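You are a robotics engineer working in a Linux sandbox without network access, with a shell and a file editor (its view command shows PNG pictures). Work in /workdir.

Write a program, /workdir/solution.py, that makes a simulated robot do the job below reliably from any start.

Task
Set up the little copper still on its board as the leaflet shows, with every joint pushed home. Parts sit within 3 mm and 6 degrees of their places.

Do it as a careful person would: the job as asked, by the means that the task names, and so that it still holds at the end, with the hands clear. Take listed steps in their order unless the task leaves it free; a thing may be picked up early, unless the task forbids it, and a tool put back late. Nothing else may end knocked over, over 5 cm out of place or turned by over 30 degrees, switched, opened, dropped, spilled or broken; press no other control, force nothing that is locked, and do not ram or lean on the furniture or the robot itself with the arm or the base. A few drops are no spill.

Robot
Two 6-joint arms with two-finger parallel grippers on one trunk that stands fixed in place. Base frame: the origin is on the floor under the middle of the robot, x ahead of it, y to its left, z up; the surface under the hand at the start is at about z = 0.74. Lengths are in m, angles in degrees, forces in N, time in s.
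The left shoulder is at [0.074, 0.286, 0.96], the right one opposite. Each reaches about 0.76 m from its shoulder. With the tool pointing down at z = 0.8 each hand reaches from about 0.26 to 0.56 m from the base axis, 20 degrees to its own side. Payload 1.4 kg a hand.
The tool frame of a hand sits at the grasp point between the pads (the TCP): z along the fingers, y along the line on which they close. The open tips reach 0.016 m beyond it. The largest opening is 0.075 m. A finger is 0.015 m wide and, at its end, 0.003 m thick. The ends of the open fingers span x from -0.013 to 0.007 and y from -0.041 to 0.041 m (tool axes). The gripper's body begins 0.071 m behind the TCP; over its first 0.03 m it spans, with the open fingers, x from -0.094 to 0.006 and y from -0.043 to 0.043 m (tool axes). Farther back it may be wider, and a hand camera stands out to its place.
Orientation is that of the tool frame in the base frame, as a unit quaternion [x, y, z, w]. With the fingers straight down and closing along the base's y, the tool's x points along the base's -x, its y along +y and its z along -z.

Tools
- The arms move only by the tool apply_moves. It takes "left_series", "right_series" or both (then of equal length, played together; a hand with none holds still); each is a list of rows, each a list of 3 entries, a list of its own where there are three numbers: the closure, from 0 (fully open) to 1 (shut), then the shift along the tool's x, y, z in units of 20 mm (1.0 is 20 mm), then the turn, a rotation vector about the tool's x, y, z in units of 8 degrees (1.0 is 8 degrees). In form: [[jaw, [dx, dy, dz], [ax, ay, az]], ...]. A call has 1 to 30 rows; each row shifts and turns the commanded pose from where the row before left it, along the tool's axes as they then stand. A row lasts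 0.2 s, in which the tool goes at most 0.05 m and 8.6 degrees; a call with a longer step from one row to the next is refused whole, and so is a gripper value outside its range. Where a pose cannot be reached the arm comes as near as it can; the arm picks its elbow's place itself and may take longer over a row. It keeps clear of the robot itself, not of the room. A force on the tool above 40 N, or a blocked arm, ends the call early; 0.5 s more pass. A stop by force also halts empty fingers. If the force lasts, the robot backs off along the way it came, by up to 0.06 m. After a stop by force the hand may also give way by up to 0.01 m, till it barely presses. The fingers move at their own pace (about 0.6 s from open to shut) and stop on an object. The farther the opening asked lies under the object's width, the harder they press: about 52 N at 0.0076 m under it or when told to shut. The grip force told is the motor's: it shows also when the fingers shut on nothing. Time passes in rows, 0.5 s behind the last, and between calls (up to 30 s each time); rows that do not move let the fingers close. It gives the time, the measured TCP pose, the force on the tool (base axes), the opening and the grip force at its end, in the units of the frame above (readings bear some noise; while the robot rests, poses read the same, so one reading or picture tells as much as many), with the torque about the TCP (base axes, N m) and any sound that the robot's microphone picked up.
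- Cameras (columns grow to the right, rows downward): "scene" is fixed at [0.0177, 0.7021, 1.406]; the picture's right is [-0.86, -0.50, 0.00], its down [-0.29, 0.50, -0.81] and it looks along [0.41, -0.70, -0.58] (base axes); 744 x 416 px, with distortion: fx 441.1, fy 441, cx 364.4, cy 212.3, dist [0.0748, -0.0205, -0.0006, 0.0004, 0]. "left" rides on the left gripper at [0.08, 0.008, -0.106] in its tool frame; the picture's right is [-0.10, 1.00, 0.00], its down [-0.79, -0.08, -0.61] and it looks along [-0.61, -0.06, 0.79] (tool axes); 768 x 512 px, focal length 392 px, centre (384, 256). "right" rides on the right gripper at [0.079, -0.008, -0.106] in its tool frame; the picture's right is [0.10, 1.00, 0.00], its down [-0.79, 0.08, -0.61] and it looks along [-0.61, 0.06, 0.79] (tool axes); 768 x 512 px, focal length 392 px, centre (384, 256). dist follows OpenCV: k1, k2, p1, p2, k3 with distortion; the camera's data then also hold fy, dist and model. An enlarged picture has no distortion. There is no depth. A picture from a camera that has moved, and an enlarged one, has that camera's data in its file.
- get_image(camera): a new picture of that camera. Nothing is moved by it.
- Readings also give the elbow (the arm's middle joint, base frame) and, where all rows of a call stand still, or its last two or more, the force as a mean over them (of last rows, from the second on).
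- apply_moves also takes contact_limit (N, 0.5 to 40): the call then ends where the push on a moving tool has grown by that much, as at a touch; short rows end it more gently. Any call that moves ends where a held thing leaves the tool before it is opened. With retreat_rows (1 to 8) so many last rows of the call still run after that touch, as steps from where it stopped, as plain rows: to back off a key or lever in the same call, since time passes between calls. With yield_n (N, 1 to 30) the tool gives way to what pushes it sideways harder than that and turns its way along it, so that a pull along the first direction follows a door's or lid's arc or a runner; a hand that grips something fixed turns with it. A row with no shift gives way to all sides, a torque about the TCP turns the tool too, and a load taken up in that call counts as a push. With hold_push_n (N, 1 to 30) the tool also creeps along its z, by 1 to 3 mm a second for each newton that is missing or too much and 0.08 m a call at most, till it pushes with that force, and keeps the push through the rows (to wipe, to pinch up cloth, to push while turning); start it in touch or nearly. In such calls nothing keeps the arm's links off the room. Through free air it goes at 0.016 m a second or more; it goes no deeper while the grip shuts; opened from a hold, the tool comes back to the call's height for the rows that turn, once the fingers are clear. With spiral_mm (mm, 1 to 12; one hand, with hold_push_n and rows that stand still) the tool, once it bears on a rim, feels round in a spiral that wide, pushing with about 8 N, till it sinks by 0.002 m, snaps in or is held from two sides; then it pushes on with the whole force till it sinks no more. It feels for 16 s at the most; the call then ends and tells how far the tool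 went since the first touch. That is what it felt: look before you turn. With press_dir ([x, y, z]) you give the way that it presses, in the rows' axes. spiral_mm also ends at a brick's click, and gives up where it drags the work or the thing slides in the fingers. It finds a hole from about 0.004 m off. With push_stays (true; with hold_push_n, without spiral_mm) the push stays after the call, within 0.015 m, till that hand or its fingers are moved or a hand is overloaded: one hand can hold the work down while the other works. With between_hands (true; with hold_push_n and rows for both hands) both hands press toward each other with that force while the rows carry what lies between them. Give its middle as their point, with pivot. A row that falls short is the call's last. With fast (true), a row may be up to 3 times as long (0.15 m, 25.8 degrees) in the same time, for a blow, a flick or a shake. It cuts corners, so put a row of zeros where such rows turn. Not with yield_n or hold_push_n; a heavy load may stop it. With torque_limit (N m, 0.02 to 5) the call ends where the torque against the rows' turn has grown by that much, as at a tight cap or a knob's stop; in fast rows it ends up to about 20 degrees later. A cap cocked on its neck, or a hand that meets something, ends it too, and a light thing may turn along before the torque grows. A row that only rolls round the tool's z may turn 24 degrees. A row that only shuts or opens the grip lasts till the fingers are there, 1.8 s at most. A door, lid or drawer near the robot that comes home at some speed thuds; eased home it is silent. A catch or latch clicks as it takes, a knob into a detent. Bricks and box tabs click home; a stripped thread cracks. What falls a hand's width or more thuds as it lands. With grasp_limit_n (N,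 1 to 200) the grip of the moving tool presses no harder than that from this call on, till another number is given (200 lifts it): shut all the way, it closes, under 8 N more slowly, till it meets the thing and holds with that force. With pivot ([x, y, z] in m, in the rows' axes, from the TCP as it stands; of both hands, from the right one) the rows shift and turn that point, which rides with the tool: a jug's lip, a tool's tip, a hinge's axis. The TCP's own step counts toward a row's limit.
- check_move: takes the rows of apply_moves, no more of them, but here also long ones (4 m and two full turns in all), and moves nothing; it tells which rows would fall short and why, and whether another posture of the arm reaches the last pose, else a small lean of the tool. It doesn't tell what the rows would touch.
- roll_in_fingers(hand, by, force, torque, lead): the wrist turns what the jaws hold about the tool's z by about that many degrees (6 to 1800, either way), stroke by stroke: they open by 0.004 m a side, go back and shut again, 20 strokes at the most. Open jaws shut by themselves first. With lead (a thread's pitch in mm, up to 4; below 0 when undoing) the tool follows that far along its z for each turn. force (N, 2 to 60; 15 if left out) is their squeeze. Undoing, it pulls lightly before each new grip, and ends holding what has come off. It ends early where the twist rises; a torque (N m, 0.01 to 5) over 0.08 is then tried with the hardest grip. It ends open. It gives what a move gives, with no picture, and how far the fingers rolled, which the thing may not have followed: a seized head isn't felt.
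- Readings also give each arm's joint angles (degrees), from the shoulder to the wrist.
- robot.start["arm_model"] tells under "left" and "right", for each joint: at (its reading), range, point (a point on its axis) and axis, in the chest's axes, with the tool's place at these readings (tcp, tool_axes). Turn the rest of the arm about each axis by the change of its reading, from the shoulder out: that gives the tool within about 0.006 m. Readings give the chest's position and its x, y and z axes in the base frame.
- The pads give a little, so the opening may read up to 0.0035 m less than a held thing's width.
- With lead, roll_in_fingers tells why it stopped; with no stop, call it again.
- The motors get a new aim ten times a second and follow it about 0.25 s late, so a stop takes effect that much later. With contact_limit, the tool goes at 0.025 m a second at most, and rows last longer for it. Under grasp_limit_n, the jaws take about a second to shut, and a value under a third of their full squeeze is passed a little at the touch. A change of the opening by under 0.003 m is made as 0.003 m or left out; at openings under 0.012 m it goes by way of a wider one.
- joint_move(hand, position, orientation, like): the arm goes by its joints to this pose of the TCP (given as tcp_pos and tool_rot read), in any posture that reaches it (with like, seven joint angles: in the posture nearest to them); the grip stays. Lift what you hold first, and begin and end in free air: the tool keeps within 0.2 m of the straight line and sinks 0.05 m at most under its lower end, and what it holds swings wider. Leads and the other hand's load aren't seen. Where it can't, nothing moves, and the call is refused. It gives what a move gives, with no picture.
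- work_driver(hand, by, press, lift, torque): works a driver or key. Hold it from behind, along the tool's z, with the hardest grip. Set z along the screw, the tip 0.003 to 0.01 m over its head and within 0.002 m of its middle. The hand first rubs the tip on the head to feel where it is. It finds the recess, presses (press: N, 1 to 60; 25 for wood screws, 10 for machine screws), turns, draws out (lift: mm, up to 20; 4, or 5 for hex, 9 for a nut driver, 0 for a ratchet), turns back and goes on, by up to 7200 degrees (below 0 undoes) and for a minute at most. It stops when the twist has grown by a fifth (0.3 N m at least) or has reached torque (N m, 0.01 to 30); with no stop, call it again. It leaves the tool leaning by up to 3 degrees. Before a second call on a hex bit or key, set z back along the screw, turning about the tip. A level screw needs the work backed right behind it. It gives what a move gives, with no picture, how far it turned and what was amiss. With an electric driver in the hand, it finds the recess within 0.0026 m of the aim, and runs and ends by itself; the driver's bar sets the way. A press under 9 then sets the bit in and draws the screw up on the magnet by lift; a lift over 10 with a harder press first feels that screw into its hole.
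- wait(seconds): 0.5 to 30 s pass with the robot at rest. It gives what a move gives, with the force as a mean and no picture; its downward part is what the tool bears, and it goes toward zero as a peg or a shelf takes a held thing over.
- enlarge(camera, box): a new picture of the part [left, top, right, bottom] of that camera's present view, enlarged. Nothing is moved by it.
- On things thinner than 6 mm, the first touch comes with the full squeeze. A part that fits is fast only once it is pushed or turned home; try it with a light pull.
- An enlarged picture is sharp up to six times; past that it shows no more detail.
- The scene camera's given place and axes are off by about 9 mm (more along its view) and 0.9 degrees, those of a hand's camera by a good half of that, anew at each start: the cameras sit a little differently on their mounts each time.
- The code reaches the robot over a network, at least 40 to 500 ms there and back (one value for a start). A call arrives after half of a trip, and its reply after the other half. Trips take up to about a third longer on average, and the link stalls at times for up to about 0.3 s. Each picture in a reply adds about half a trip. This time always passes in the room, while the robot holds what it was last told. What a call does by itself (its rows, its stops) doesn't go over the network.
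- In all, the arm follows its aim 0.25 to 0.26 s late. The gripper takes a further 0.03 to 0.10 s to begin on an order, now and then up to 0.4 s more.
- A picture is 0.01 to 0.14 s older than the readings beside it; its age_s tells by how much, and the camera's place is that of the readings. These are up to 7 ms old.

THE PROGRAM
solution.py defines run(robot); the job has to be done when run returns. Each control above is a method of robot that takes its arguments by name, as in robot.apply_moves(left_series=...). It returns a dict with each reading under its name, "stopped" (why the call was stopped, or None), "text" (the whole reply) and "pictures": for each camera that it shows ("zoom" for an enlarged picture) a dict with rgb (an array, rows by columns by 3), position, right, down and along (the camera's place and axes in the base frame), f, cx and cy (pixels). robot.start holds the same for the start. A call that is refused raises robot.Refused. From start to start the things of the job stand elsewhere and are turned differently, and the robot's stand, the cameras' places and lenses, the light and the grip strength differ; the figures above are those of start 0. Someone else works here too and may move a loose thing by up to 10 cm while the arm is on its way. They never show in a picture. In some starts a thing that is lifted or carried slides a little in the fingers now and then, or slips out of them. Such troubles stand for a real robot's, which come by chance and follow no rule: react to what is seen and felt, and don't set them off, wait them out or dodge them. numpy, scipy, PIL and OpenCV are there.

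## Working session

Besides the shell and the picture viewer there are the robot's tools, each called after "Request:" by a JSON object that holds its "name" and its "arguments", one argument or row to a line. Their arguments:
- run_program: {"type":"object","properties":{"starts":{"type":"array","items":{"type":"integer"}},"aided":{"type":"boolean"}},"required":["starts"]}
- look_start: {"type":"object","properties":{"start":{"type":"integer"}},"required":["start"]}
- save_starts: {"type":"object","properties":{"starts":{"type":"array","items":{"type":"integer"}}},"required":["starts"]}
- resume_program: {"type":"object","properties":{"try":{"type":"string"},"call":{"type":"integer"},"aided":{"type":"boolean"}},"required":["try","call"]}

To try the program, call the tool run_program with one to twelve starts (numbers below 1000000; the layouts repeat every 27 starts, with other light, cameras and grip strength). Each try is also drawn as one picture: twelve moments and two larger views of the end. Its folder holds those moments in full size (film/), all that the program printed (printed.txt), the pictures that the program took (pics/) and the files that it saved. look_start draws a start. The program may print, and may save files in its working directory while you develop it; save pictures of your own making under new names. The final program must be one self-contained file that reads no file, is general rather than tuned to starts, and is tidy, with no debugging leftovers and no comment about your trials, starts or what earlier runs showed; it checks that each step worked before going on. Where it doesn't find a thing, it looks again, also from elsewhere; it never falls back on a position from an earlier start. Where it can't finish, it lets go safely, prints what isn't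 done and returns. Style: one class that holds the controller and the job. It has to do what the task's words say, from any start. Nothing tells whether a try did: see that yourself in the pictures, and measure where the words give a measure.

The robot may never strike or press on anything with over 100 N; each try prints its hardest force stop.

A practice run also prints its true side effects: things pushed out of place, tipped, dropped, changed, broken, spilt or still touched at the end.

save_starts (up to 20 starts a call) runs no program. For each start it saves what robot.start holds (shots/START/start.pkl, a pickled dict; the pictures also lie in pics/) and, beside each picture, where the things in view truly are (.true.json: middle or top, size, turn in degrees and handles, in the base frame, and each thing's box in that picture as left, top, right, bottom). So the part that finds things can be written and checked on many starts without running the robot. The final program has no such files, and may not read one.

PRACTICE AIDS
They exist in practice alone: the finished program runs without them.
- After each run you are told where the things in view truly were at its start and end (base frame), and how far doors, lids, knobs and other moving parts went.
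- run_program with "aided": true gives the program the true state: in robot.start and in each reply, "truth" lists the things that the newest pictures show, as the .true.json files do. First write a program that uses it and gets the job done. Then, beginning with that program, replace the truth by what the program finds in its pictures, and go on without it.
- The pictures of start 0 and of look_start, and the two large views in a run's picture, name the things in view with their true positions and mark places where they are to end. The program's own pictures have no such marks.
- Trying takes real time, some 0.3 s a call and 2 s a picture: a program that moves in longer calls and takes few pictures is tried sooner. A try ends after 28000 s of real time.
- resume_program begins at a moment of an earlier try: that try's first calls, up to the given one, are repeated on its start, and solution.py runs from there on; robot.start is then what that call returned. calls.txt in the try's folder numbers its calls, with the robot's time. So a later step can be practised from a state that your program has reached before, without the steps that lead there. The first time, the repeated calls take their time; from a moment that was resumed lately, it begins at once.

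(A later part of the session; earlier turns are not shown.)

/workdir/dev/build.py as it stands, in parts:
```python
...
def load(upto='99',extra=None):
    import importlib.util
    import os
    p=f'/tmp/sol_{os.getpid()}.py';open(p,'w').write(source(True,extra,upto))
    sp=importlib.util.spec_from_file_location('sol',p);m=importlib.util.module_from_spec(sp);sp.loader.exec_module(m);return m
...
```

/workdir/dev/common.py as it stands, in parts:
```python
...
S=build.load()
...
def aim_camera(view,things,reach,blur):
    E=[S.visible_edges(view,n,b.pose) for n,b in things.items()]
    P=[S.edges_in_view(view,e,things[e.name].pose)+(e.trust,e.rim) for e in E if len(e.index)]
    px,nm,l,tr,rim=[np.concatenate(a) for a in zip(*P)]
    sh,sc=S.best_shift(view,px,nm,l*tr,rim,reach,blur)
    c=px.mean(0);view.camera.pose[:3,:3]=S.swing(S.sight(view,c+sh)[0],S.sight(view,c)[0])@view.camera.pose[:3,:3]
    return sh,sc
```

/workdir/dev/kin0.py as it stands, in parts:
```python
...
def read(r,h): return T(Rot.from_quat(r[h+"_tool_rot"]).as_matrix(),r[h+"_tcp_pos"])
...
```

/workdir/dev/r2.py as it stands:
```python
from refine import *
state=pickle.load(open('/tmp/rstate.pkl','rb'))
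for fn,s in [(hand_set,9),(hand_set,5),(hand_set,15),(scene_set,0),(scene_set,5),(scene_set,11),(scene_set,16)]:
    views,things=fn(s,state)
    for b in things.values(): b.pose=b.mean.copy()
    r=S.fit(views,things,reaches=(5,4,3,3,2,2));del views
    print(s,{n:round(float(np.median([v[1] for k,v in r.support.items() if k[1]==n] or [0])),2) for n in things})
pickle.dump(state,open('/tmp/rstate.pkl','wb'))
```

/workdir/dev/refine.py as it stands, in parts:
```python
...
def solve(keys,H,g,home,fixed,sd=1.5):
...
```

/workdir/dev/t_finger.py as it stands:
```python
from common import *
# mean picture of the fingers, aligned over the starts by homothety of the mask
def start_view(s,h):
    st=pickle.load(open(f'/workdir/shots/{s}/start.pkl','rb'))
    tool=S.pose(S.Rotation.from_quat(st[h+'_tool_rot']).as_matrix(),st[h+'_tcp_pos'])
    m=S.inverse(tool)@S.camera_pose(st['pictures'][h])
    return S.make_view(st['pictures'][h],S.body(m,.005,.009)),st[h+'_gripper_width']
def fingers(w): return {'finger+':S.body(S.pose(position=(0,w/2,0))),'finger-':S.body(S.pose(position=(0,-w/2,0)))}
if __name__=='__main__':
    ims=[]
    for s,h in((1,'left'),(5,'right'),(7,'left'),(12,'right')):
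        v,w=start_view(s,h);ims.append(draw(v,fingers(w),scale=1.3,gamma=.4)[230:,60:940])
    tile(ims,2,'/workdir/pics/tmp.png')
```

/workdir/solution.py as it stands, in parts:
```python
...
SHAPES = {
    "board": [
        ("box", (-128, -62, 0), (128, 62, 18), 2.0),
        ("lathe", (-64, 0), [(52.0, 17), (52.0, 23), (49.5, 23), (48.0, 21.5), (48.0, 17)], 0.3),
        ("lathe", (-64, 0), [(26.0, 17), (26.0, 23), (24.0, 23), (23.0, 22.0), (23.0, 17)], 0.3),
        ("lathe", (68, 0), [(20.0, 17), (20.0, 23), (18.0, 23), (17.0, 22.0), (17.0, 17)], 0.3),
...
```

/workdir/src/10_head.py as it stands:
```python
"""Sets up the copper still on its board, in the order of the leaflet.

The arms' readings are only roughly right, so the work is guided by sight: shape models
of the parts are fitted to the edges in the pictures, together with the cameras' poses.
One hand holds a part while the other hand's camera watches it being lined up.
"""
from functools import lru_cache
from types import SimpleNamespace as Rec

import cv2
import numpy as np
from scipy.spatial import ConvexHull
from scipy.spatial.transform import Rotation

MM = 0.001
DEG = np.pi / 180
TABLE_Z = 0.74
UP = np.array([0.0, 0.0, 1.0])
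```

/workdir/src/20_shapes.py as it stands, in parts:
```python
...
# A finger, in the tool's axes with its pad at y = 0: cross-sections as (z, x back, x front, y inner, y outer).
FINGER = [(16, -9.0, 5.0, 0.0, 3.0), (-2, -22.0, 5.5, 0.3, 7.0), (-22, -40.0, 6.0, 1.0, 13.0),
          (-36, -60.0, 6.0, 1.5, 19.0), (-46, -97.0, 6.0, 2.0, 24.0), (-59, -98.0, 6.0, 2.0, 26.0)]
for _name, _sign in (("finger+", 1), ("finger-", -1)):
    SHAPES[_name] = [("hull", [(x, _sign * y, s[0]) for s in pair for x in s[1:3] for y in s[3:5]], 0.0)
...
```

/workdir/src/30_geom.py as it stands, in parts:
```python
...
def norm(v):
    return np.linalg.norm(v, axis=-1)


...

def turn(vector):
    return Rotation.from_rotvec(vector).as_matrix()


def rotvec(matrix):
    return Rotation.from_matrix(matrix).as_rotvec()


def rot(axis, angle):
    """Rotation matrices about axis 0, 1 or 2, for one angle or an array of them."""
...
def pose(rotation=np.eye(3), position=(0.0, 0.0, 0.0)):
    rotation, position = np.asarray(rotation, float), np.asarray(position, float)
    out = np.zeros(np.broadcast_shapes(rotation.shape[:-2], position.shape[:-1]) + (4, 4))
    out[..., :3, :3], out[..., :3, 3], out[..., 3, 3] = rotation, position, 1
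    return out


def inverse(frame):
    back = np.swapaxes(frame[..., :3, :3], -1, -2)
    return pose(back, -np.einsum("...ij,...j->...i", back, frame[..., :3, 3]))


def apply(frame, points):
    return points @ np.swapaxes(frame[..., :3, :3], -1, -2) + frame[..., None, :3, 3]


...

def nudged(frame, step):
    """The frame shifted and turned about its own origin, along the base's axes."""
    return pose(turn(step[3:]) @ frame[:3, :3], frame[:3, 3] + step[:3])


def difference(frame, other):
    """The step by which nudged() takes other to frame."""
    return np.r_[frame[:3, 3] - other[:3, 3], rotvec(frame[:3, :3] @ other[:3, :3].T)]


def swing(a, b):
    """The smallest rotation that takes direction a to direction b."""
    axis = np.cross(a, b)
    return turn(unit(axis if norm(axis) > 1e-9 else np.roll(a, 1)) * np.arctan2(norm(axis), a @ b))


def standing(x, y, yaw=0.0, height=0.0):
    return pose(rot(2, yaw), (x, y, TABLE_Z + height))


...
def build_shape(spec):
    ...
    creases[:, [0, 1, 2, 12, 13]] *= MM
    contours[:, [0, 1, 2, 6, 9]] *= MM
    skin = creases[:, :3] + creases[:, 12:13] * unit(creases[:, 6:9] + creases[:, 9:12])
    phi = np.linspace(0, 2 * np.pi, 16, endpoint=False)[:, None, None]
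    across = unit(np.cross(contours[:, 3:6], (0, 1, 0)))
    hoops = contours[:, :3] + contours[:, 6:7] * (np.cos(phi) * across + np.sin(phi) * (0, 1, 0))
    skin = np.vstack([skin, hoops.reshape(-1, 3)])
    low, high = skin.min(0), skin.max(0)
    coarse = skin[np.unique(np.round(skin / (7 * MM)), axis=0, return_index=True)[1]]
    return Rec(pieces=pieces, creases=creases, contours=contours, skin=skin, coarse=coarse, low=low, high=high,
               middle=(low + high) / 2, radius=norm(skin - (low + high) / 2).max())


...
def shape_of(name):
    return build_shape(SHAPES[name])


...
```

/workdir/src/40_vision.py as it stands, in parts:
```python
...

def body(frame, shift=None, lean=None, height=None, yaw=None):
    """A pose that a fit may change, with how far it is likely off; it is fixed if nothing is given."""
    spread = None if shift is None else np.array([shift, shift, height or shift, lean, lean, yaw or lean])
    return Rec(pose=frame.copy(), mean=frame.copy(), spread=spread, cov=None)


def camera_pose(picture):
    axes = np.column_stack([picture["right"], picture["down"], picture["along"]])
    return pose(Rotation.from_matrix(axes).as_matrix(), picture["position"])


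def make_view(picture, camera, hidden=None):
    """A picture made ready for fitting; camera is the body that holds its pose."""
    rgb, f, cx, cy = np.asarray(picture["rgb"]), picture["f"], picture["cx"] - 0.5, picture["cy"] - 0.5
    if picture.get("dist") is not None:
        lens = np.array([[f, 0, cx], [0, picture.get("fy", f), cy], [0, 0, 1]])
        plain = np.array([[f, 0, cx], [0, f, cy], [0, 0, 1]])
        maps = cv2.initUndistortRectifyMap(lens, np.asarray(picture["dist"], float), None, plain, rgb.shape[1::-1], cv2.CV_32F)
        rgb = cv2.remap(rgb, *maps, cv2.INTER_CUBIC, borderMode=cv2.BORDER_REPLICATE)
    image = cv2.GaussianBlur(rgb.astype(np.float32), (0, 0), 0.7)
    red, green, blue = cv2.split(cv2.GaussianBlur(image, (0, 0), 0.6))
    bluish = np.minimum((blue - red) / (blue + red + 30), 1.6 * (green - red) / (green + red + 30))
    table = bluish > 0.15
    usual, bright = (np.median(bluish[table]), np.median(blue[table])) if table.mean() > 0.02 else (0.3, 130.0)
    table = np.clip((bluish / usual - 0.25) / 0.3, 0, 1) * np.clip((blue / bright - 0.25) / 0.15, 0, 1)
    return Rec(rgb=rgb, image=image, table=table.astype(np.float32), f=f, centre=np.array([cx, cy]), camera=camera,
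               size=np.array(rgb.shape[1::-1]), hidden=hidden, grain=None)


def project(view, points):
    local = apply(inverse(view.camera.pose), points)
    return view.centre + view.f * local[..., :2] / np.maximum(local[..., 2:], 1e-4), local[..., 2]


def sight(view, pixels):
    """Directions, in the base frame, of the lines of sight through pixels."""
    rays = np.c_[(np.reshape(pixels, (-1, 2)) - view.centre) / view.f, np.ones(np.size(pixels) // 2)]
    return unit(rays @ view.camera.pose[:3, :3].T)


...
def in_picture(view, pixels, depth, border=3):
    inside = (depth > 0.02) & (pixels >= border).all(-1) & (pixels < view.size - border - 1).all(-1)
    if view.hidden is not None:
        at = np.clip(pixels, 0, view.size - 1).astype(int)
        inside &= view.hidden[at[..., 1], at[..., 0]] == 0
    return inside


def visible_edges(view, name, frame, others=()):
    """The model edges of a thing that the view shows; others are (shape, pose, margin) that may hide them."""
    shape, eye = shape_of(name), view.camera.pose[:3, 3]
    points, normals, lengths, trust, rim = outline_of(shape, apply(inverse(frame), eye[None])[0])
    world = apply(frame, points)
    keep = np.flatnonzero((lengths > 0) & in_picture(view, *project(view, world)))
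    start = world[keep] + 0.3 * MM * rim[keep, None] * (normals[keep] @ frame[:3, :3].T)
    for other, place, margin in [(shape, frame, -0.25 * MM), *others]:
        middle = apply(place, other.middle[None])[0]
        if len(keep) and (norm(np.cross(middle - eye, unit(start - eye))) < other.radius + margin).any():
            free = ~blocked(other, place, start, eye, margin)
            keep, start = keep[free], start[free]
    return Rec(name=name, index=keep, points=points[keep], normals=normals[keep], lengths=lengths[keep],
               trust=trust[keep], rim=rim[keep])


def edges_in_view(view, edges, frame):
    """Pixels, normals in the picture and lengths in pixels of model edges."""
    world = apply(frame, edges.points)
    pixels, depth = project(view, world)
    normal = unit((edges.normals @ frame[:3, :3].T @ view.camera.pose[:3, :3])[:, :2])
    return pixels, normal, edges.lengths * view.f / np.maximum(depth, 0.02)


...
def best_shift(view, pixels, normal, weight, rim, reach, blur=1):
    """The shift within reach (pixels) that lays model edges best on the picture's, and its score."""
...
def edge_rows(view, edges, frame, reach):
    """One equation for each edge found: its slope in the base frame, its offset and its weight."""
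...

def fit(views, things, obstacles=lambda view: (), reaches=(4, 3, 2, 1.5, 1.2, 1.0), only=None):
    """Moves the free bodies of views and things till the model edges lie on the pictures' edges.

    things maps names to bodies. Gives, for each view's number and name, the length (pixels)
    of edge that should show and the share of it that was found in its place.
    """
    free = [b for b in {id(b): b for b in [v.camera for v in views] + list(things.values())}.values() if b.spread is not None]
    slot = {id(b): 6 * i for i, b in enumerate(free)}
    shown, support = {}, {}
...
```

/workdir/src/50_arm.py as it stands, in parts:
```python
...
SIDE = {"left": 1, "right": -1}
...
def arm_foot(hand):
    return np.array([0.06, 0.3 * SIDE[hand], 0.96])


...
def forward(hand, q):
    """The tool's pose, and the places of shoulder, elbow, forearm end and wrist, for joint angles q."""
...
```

View /workdir/pics/tmp.png

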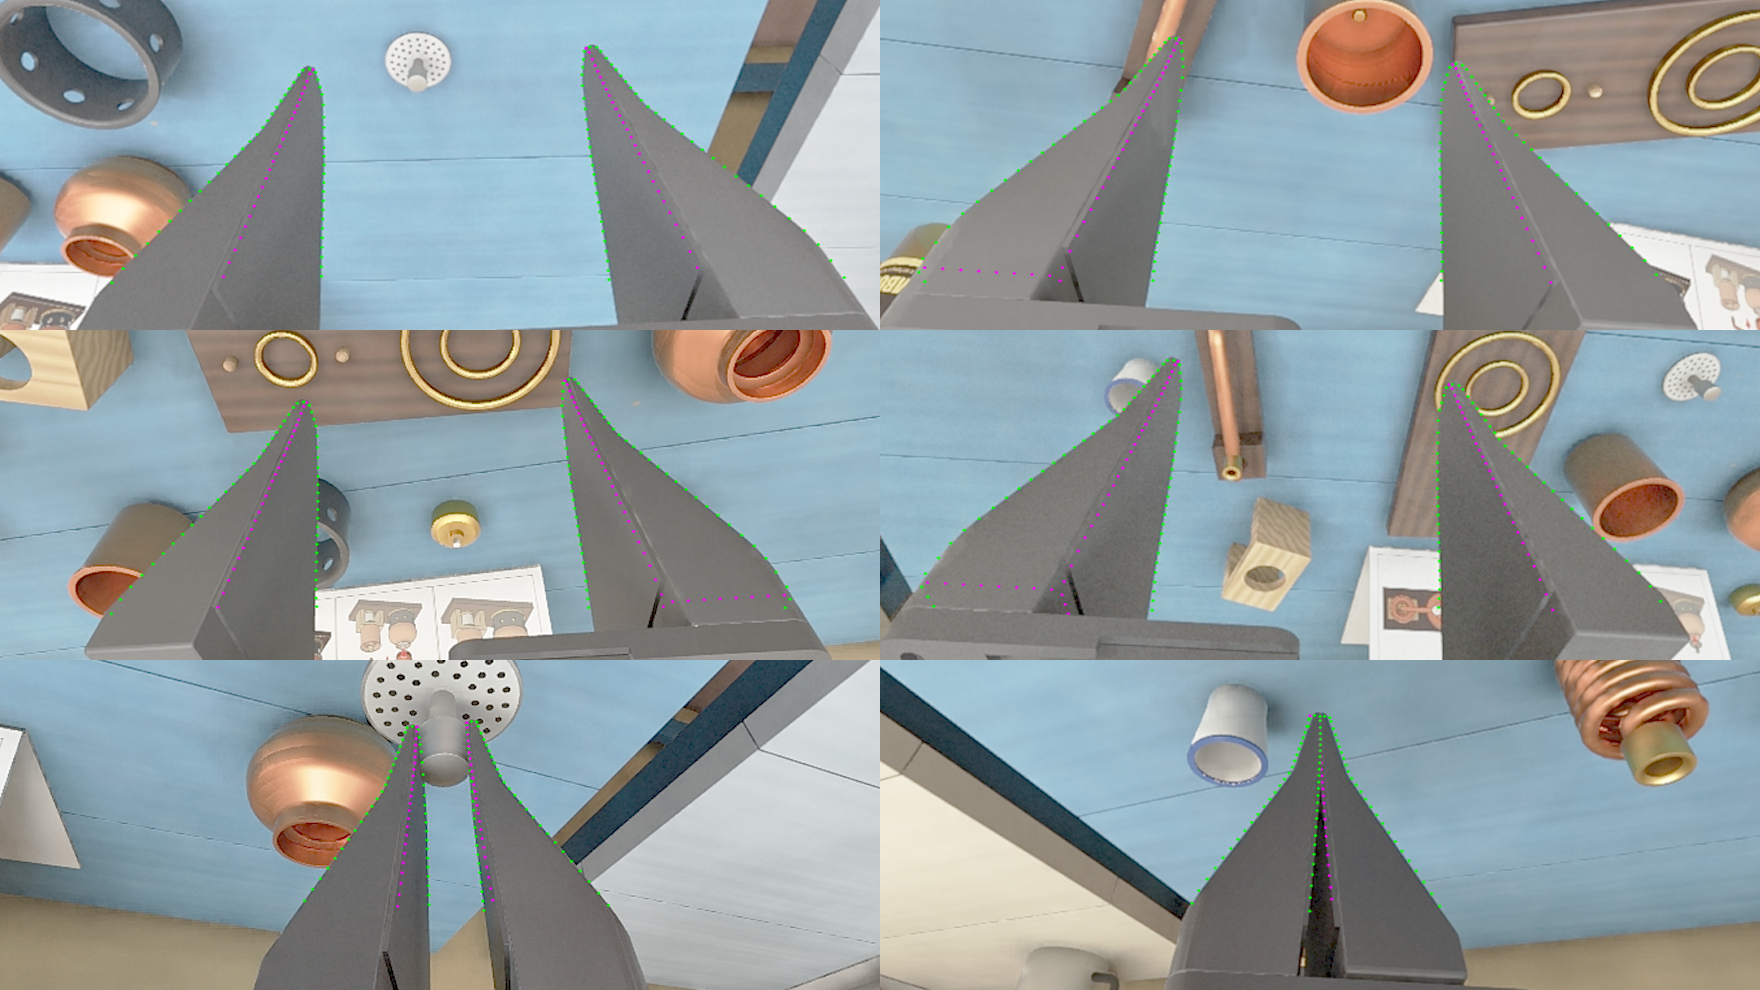

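```bash
cd /workdir && python3 - <<'EOF'
p='/workdir/src/20_shapes.py';s=open(p).read()
a=s.index('FINGER = [');b=s.index('for _name')
s=s[:a]+'''FINGER = [(16, -6.8, 3.6, 0.0, 2.6), (13, -9.7, 5.0, 0.0, 2.8), (6, -15.7, 5.2, 0.0, 3.8), (-2, -21.7, 5.5, 0.0, 5.1),
          (-12, -29.3, 5.5, 0.3, 6.9), (-22, -37.0, 6.0, 0.7, 10.5), (-32, -51.6, 6.0, 1.0, 14.8),
          (-42, -75.0, 6.0, 1.5, 19.1), (-50, -97.0, 6.0, 2.0, 22.1), (-59, -98.0, 6.0, 2.0, 23.5)]
'''+s[b:]
open(p,'w').write(s)
EOF
python3 dev/r2.py > /dev/null; cat > dev/t_gp.py <<'EOF'
from t_finger import *
from scipy.optimize import minimize
state=pickle.load(open('/tmp/rstate.pkl','rb'))
sets=[]
for s in(9,5,15):
    R=pickle.load(open(f'/workdir/dev/poses{s}.pkl','rb'))
    for h in('left','right'):
        v,w=start_view(s,h);v.hidden=np.zeros((512,768),np.uint8);v.hidden[395:]=1;th=fingers(w)
        aim_camera(v,th,18,2);S.fit([v],th,reaches=(8,6,5,4,3,2,2,1.5));m=v.camera.pose
        D=[]
        for r,c in zip(R,state['h',s]['cams']):
            if r['hand']==h and r['qual']>.52 and np.sqrt(np.diag(c.cov))[:3].max()<.0008:
                D.append((np.radians(np.array(r['q'])[[0,1,3,4,5,6]]),S.difference(c.pose@S.inverse(m),r['tool'])))
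        sets.append((h,np.array([d[0] for d in D]),np.array([d[1] for d in D])))
def slopes(h,q):
    tool,j=S.forward(h,q);x=tool[:3,3];side=S.SIDE[h];plane=S.rot(2,-side*q[0]);pitch=q[1]+q[2]+q[3]-np.pi/2
    tw=lambda a,p:np.r_[np.cross(a,x-p),a]
    cols=[tw(S.UP,S.arm_foot(h))]+[tw(plane[:,1],j[i]) for i in range(3)]+[tw((plane@S.rot(1,pitch))[:,2],j[3]),tw(tool[:3,2],j[3])]
    I=np.eye(3)
    cols+=[np.r_[a,0,0,0] for a in I]+[tw(a,S.arm_foot(h)) for a in I]+[np.r_[0,0,0,a] for a in I]+[np.r_[a,0,0,0] for a in tool[:3,:3].T]+[np.r_[0,0,0,a] for a in tool[:3,:3].T]
    cols+=[np.r_[0,0,0,a] for a in plane.T]+[np.r_[a,0,0,0] for a in plane.T]
    return np.array(cols).T
groups=dict(j1=[0],j2=[1],j3=[2],j4=[3],j5=[4],j6=[5],bs=[6,7,8],br=[9,10,11],wr=[12,13,14],ts=[15,16,17],tr=[18,19,20],pr=[21,22,23],ps=[24,25,26])
x0=np.log([.02,.02,.02,.03,.02,.02,.004,.02,.02,.003,.01,.01,.003, .001,.003,.7,.0005,.001])
Js=[np.vstack([slopes(h,q) for q in Q]) for h,Q,E in sets]
def K(x,J,Q):
    p=np.exp(x);P=np.zeros(27)
    for g,v in zip(groups.values(),p): P[g]=v*v
    d=((Q[:,None]-Q)**2*[1,1,1,1,1,.3]).sum(-1)
    return J*P@J.T+np.kron(np.exp(-d/2/p[15]**2),np.diag([p[13]**2]*3+[p[14]**2]*3))+np.kron(np.eye(len(Q)),np.diag([p[16]**2]*3+[p[17]**2]*3))
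def nll(x):
    t=0
    for J,(h,Q,E) in zip(Js,sets):
        k=K(x,J,Q);e=E.ravel();t+=e@np.linalg.solve(k,e)+np.linalg.slogdet(k)[1]
    return t/2+((x-x0)**2).sum()/8
x=minimize(nll,x0,method='L-BFGS-B').x
print({k:round(float(v)*1000,2) for k,v in zip(list(groups)+['gp_s','gp_r','len','n_s','n_r'],np.exp(x))})
for J,(h,Q,E) in zip(Js,sets):
    Ki=np.linalg.inv(K(x,J,Q));a=Ki@E.ravel()
    loo=np.array([np.linalg.solve(Ki[6*i:6*i+6,6*i:6*i+6],a[6*i:6*i+6]) for i in range(len(Q))])
    P=np.zeros(27)
    for g,v in zip(groups.values(),np.exp(x)): P[g]=v*v
    print(h,len(Q),np.sqrt((loo**2).mean(0))*[1e3,1e3,1e3,57,57,57],(P*(J.T@a)*1000).round(0)[:21])
EOF
python3 dev/t_gp.py
```

```text
{'j1': 3.45, 'j2': 15.17, 'j3': 6.28, 'j4': 37.45, 'j5': 18.97, 'j6': 23.12, 'bs': 5.02, 'br': 9.96, 'wr': 1.29, 'ts': 2.22, 'tr': 4.28, 'pr': 0.83, 'ps': 0.22, 'gp_s': 0.5, 'gp_r': 2.12, 'len': 491.3, 'n_s': 0.27, 'n_r': 1.55}
left 19 [0.45 0.66 0.45 0.13 0.15 0.12] [  0.  17.   6. -21.  -8.  -5.  -4.   1.  -1.   2. -22.   3.  -1.  -0.  -0.   1.   0.  -3.  -1.   6.  -0.]
right 18 [0.36 0.63 0.36 0.12 0.13 0.12] [  0.  10.   8. -62. -19.  45. -14.  -1.  -0.   0. -17.   3.   0.  -0.   0.   1.   0.  -3.  -1.   6.   2.]
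left 16 [0.65 0.62 0.57 0.1  0.16 0.15] [ -1.  11.  -4.   6.  37.   6.   1.  -1.  -2.   0.  -8. -10.   1.  -0.  -0.   2.   0.  -4.   1.   1.   0.]
right 18 [0.46 0.67 0.3  0.14 0.18 0.11] [  0.  16.  -6.  10. -11. -30.   1.   1.  -4.  -1. -14.   3.  -1.  -0.   0.   1.  -0.  -4.  -2.   8.  -1.]
left 18 [0.71 0.53 0.58 0.16 0.15 0.09] [ -0.  14.  -4.  27.   5.  10.   5.  -1.  -3.  -1. -13.  -1.  -0.  -1.  -1.   1.   0.  -3.   3.   5.   0.]
right 20 [0.38 0.48 0.33 0.13 0.16 0.12] [  1.  19.   0. -57. -12.  -3. -14.  -1.   2.  -6. -16.   6.  -1.  -1.   0.   2.   0.  -3.   2.   3.  -0.]
```

```bash
cd /workdir && mkdir -p old && cp -r src old/src1 && python3 - <<'EOF'
p='/workdir/src/40_vision.py';s=open(p).read()
a=s.index('def body(');b=s.index('def camera_pose')
s=s[:a]+'''def spread(shift, lean, height=None, yaw=None):
    return np.diag(np.square([shift, shift, height or shift, lean, lean, yaw or lean]))


def body(frame, prior=None, parent=None):
    """A pose that a fit may change. mean is where it is expected and prior the covariance of that,
    both in the frame of the parent body if there is one. Without a prior it is fixed."""
    mean = frame.copy() if parent is None else inverse(parent.pose) @ frame
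    return Rec(pose=frame.copy(), mean=mean, prior=prior, parent=parent, cov=prior)


def fixed(bodies):
    return {name: body(b.pose) for name, b in bodies.items()}


'''+s[b:]
a=s.index('def make_view(');b=s.index('    image = cv2.GaussianBlur(rgb')
s=s[:a]+'''def make_view(picture, carrier, mount=np.eye(4)):
    """A picture made ready for fitting; its camera sits at mount on the body carrier."""
    rgb = np.asarray(picture["rgb"])
'''+s[b:]
s=s.replace('''    return Rec(rgb=rgb, image=image, table=table.astype(np.float32), f=f, centre=np.array([cx, cy]), camera=camera,
               size=np.array(rgb.shape[1::-1]), hidden=hidden, grain=None)
''','''    return Rec(image=image, table=table.astype(np.float32), size=np.array(rgb.shape[1::-1]), f=picture["f"],
               centre=np.array([picture["cx"], picture["cy"]]) - 0.5, carrier=carrier, mount=mount,
               hidden=np.zeros(rgb.shape[:2], np.uint8), screens=[], grain=None)


def lens_of(view):
    return view.carrier.pose @ view.mount
''')
s=s.replace('view.camera.pose','lens_of(view)')
s=s.replace('''    if view.hidden is not None:
        at = np.clip(pixels, 0, view.size - 1).astype(int)
        inside &= view.hidden[at[..., 1], at[..., 0]] == 0
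    return inside
''','''    at = np.clip(pixels, 0, view.size - 1).astype(int)
    return inside & (view.hidden[at[..., 1], at[..., 0]] == 0)


def cover(view, mask, points, radius=0.0):
    """Paints into the mask the convex outline of points, or of balls of that radius round them."""
    local = apply(inverse(lens_of(view)), points)
    if radius:
        local = (local[:, None] + radius * BALL).reshape(-1, 3)
    if local[:, 2].max() > 0.01:
        pixels = view.centre + view.f * local[:, :2] / np.maximum(local[:, 2:], 0.01)
        cv2.fillConvexPoly(mask, cv2.convexHull(np.int32(np.clip(pixels, -9000, 9000))), 1)
''')
s=s.replace('''    """The model edges of a thing that the view shows; others are (shape, pose, margin) that may hide them."""''','''    """The model edges of a thing that the view shows; others are (name, pose, margin) that may hide them."""''')
s=s.replace('''    for other, place, margin in [(shape, frame, -0.25 * MM), *others]:
        middle = apply(place, other.middle[None])[0]
''','''    for other, place, margin in [(name, frame, -0.25 * MM), *others, *view.screens]:
        other = shape_of(other)
        middle = apply(place, other.middle[None])[0]
''')
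a=s.index('def fit(')
s=s[:a]+'''def in_sight(view, name, frame):
    """Whether a thing may reach into the picture."""
    shape = shape_of(name)
    pixel, depth = project(view, apply(frame, shape.middle[None]))
    reach = 1.5 * view.f * shape.radius / max(depth[0] - shape.radius, 0.01)
    return depth[0] > -shape.radius and (pixel > -reach).all() and (pixel < view.size + reach).all()


def prior_rows(free, slot):
    """The normal equations of what is expected of the free bodies."""
    matrix, vector = np.zeros((6 * len(free),) * 2), np.zeros(6 * len(free))
    for b in free:
        slope, expected, axes = np.zeros((6, 6 * len(free))), b.mean, np.eye(6)
        slope[:, slot[id(b)]] = np.eye(6)
        if b.parent is not None:
            expected, axes = b.parent.pose @ b.mean, np.kron(np.eye(2), b.parent.pose[:3, :3])
            if id(b.parent) in slot:
                slope[:, slot[id(b.parent)]] = -carried(b.pose[:3, 3] - b.parent.pose[:3, 3])
        weighted = slope.T @ axes @ np.linalg.inv(b.prior) @ axes.T
        matrix += weighted @ slope
        vector += weighted @ difference(expected, b.pose)
    return matrix, vector


def fit(views, things, reaches, others=None):
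    """Moves the free bodies of views and things till the model edges lie on the pictures' edges.

    things and others map names to bodies; the others only hide. The edges are sought within each of reaches
    (pixels) in turn. Gives, for each view's number and name, the length (pixels) of edge that should show
    and the share of it that was found in its place.
    """
    bodies = {id(b): b for b in [view.carrier for view in views] + list(things.values())}
    free = [b for b in bodies.values() if b.prior is not None]
    slot = {id(b): slice(6 * i, 6 * i + 6) for i, b in enumerate(free)}
    shown, support = {}, {}
    for count, reach in enumerate(reaches):
        rows = []
        for k, view in enumerate(views):
            if count in (0, len(reaches) // 2):
                near = {n: b for n, b in {**(others or {}), **things}.items() if in_sight(view, n, b.pose)}
                for name in [n for n in near if n in things]:
                    screens = [(n, b.pose, 0.2 * MM) for n, b in near.items() if n != name]
                    shown[k, name] = visible_edges(view, name, things[name].pose, screens)
            for name, thing in things.items():
                if (k, name) in shown and len(shown[k, name].index) > 3:
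                    row = edge_rows(view, shown[k, name], thing.pose, reach)
                    row.key, row.columns, parts = (k, name), [], [np.zeros((len(row.offset), 0))]
                    for b, sign in ((thing, 1), (view.carrier, -1)):
                        if id(b) in slot:
                            row.columns += range(slot[id(b)].start, slot[id(b)].stop)
                            parts.append(sign * np.c_[row.slope, np.cross(row.world - b.pose[:3, 3], row.slope)])
                    row.jacobian = np.hstack(parts)
                    rows.append(row)
        expected, step = prior_rows(free, slot), np.zeros(6 * len(free))
        for _ in range(3):
            matrix, vector = (a.copy() for a in expected)
            for row in rows:
                miss = (row.offset - row.jacobian @ step[row.columns]) / np.maximum(0.6 * reach, 1.3 * row.noise)
                weighted = row.jacobian.T * (row.weight / (1 + miss ** 2) ** 2)
                matrix[np.ix_(row.columns, row.columns)] += weighted @ row.jacobian
                vector[row.columns] += weighted @ row.offset
            step = np.linalg.solve(matrix, vector)
        for b in free:
            b.pose = nudged(b.pose, step[slot[id(b)]])
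    cov = np.linalg.inv(matrix)
    for b in free:
        b.cov = cov[slot[id(b)], slot[id(b)]]
        if id(b.parent) in slot:
            link = np.zeros((6, len(cov)))
            link[:, slot[id(b)]], link[:, slot[id(b.parent)]] = np.eye(6), -carried(b.pose[:3, 3] - b.parent.pose[:3, 3])
            axes = np.kron(np.eye(2), b.parent.pose[:3, :3])
            b.cov = axes.T @ link @ cov @ link.T @ axes
    for row in rows:
        hit = (abs(row.offset - row.jacobian @ step[row.columns]) < 0.4 + 1.5 * row.noise) * np.minimum(row.clear * 2, 1)
        support[row.key] = (6 * row.share.sum(), row.share @ hit / row.share.sum())
    return support


def backing(support, name=None):
    """Of a fit's result: the length of a thing's edges that should show, and the share found."""
    length, share = np.array([(1e-6, 0.0)] + [v for key, v in support.items() if name in (None, key[1])]).T
    return length.sum(), length @ share / length.sum()


def aim(view, things, reach, blur):
    """Turns the view's camera so that the things, all together, fall best on the picture's edges."""
    parts = []
    for name, thing in things.items():
        if in_sight(view, name, thing.pose):
            edges = visible_edges(view, name, thing.pose)
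            parts.append((*edges_in_view(view, edges, thing.pose), edges.trust, edges.rim))
    if sum(len(part[0]) for part in parts) > 10:
        pixels, normal, length, trust, rim = (np.concatenate(a) for a in zip(*parts))
        shift, _ = best_shift(view, pixels, normal, length * trust, rim, reach, blur)
        lens, middle = lens_of(view), pixels.mean(0)
        lens[:3, :3] = swing(sight(view, middle + shift)[0], sight(view, middle)[0]) @ lens[:3, :3]
        view.carrier.pose = lens @ inverse(view.mount)
'''
open(p,'w').write(s)
p='/workdir/src/30_geom.py';s=open(p).read()
a=s.index('def nudged(');b=s.index('def swing(')
s=s[:a]+'''def nudged(frame, step):
    """The frame shifted and turned about its own origin, along the base's axes."""
    return pose(turn(step[..., 3:]) @ frame[..., :3, :3], frame[..., :3, 3] + step[..., :3])


def difference(frame, other):
    """The step by which nudged() takes other to frame."""
    return np.r_[frame[:3, 3] - other[:3, 3], rotvec(frame[:3, :3] @ other[:3, :3].T)]


def carried(offset):
    """The matrix that gives, for a step of a frame, the step of a frame fixed to it at this offset."""
    return np.block([[np.eye(3), np.cross(np.eye(3), offset).T], [np.zeros((3, 3)), np.eye(3)]])


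'''+s[b:]
s=s.replace('''def turn(vector):
    return Rotation.from_rotvec(vector).as_matrix()
''','''def turn(vector):
    return Rotation.from_rotvec(np.reshape(vector, (-1, 3))).as_matrix().reshape(np.shape(vector)[:-1] + (3, 3))
''')
s=s.replace('''def standing(''','''def thinned(points, spacing):
    return points[np.unique(np.round(points / spacing), axis=0, return_index=True)[1]]


def standing(''')
s=s.replace("    coarse = skin[np.unique(np.round(skin / (7 * MM)), axis=0, return_index=True)[1]]\n","").replace("coarse=coarse, low=low, high=high,\n               middle","coarse=thinned(skin, 8 * MM),\n               low=low, high=high, middle")
s=s.replace('''    return build_shape(SHAPES[name])''','''    return build_shape(SHAPES[name.rstrip("0123456789")])''')
open(p,'w').write(s)
p='/workdir/src/10_head.py';s=open(p).read()
s+='''BALL = np.array([v / np.linalg.norm(v) for v in np.mgrid[-1:2, -1:2, -1:2].reshape(3, -1).T if v.any()])
'''
open(p,'w').write(s)
EOF
python3 - <<'EOF'
import sys; sys.path.insert(0,'/workdir/dev')
import json,glob
for s in range(20):
    T={}
    for f in glob.glob(f'/workdir/shots/{s}/pics/*.true.json'):
        for t in json.load(open(f))['things']: T[t['name']]=t
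    b=[(n,t['centre'][:2],t['size']) for n,t in T.items() if 'bottle' in n or n=='leaflet']
    known={'still board','spirit burner','iron furnace','copper boiler','herb sieve','copper dome','tasting cup','tub stand','cooling tub','copper worm','swan neck','thermometer','pipe holder','thermometer holder'}
    far=[(n[-6:],t['centre'][:2]) for n,t in T.items() if n in known and t['centre'][0]>.6]
    print(s,[(n[:8],t['centre'][:2]) for n,t in T.items() if n not in known],far)
EOF
```

```text
0 [] [('r worm', [0.682, -0.386])]
1 [] []
2 [] []
3 [] [('r worm', [0.667, -0.473])]
4 [] [(' stand', [0.633, -0.308])]
5 [] []
6 [] [(' sieve', [0.61, 0.517]), (' stand', [0.613, 0.069]), ('ometer', [0.741, -0.068])]
7 [] []
8 [('leaflet', [0.715, -0.047]), ('white ca', [0.745, -0.52])] [('boiler', [0.609, 0.305]), ('ng tub', [0.643, -0.366])]
9 [] []
10 [] [('boiler', [0.621, 0.184]), (' stand', [0.61, -0.609])]
11 [('leaflet', [0.728, -0.181])] [('r worm', [0.613, -0.571])]
12 [] [('burner', [0.74, 0.385]), (' stand', [0.664, -0.237])]
13 [('leaflet', [0.747, 0.052])] [('ng cup', [0.65, -0.312])]
14 [('leaflet', [0.725, -0.209])] []
15 [] [('ng tub', [0.607, -0.075])]
16 [] [(' stand', [0.684, 0.006]), ('n neck', [0.636, -0.294]), ('holder', [0.637, -0.295])]
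17 [] []
18 [] [('ng cup', [0.605, -0.473])]
19 [] [('ng tub', [0.69, -0.324])]
```

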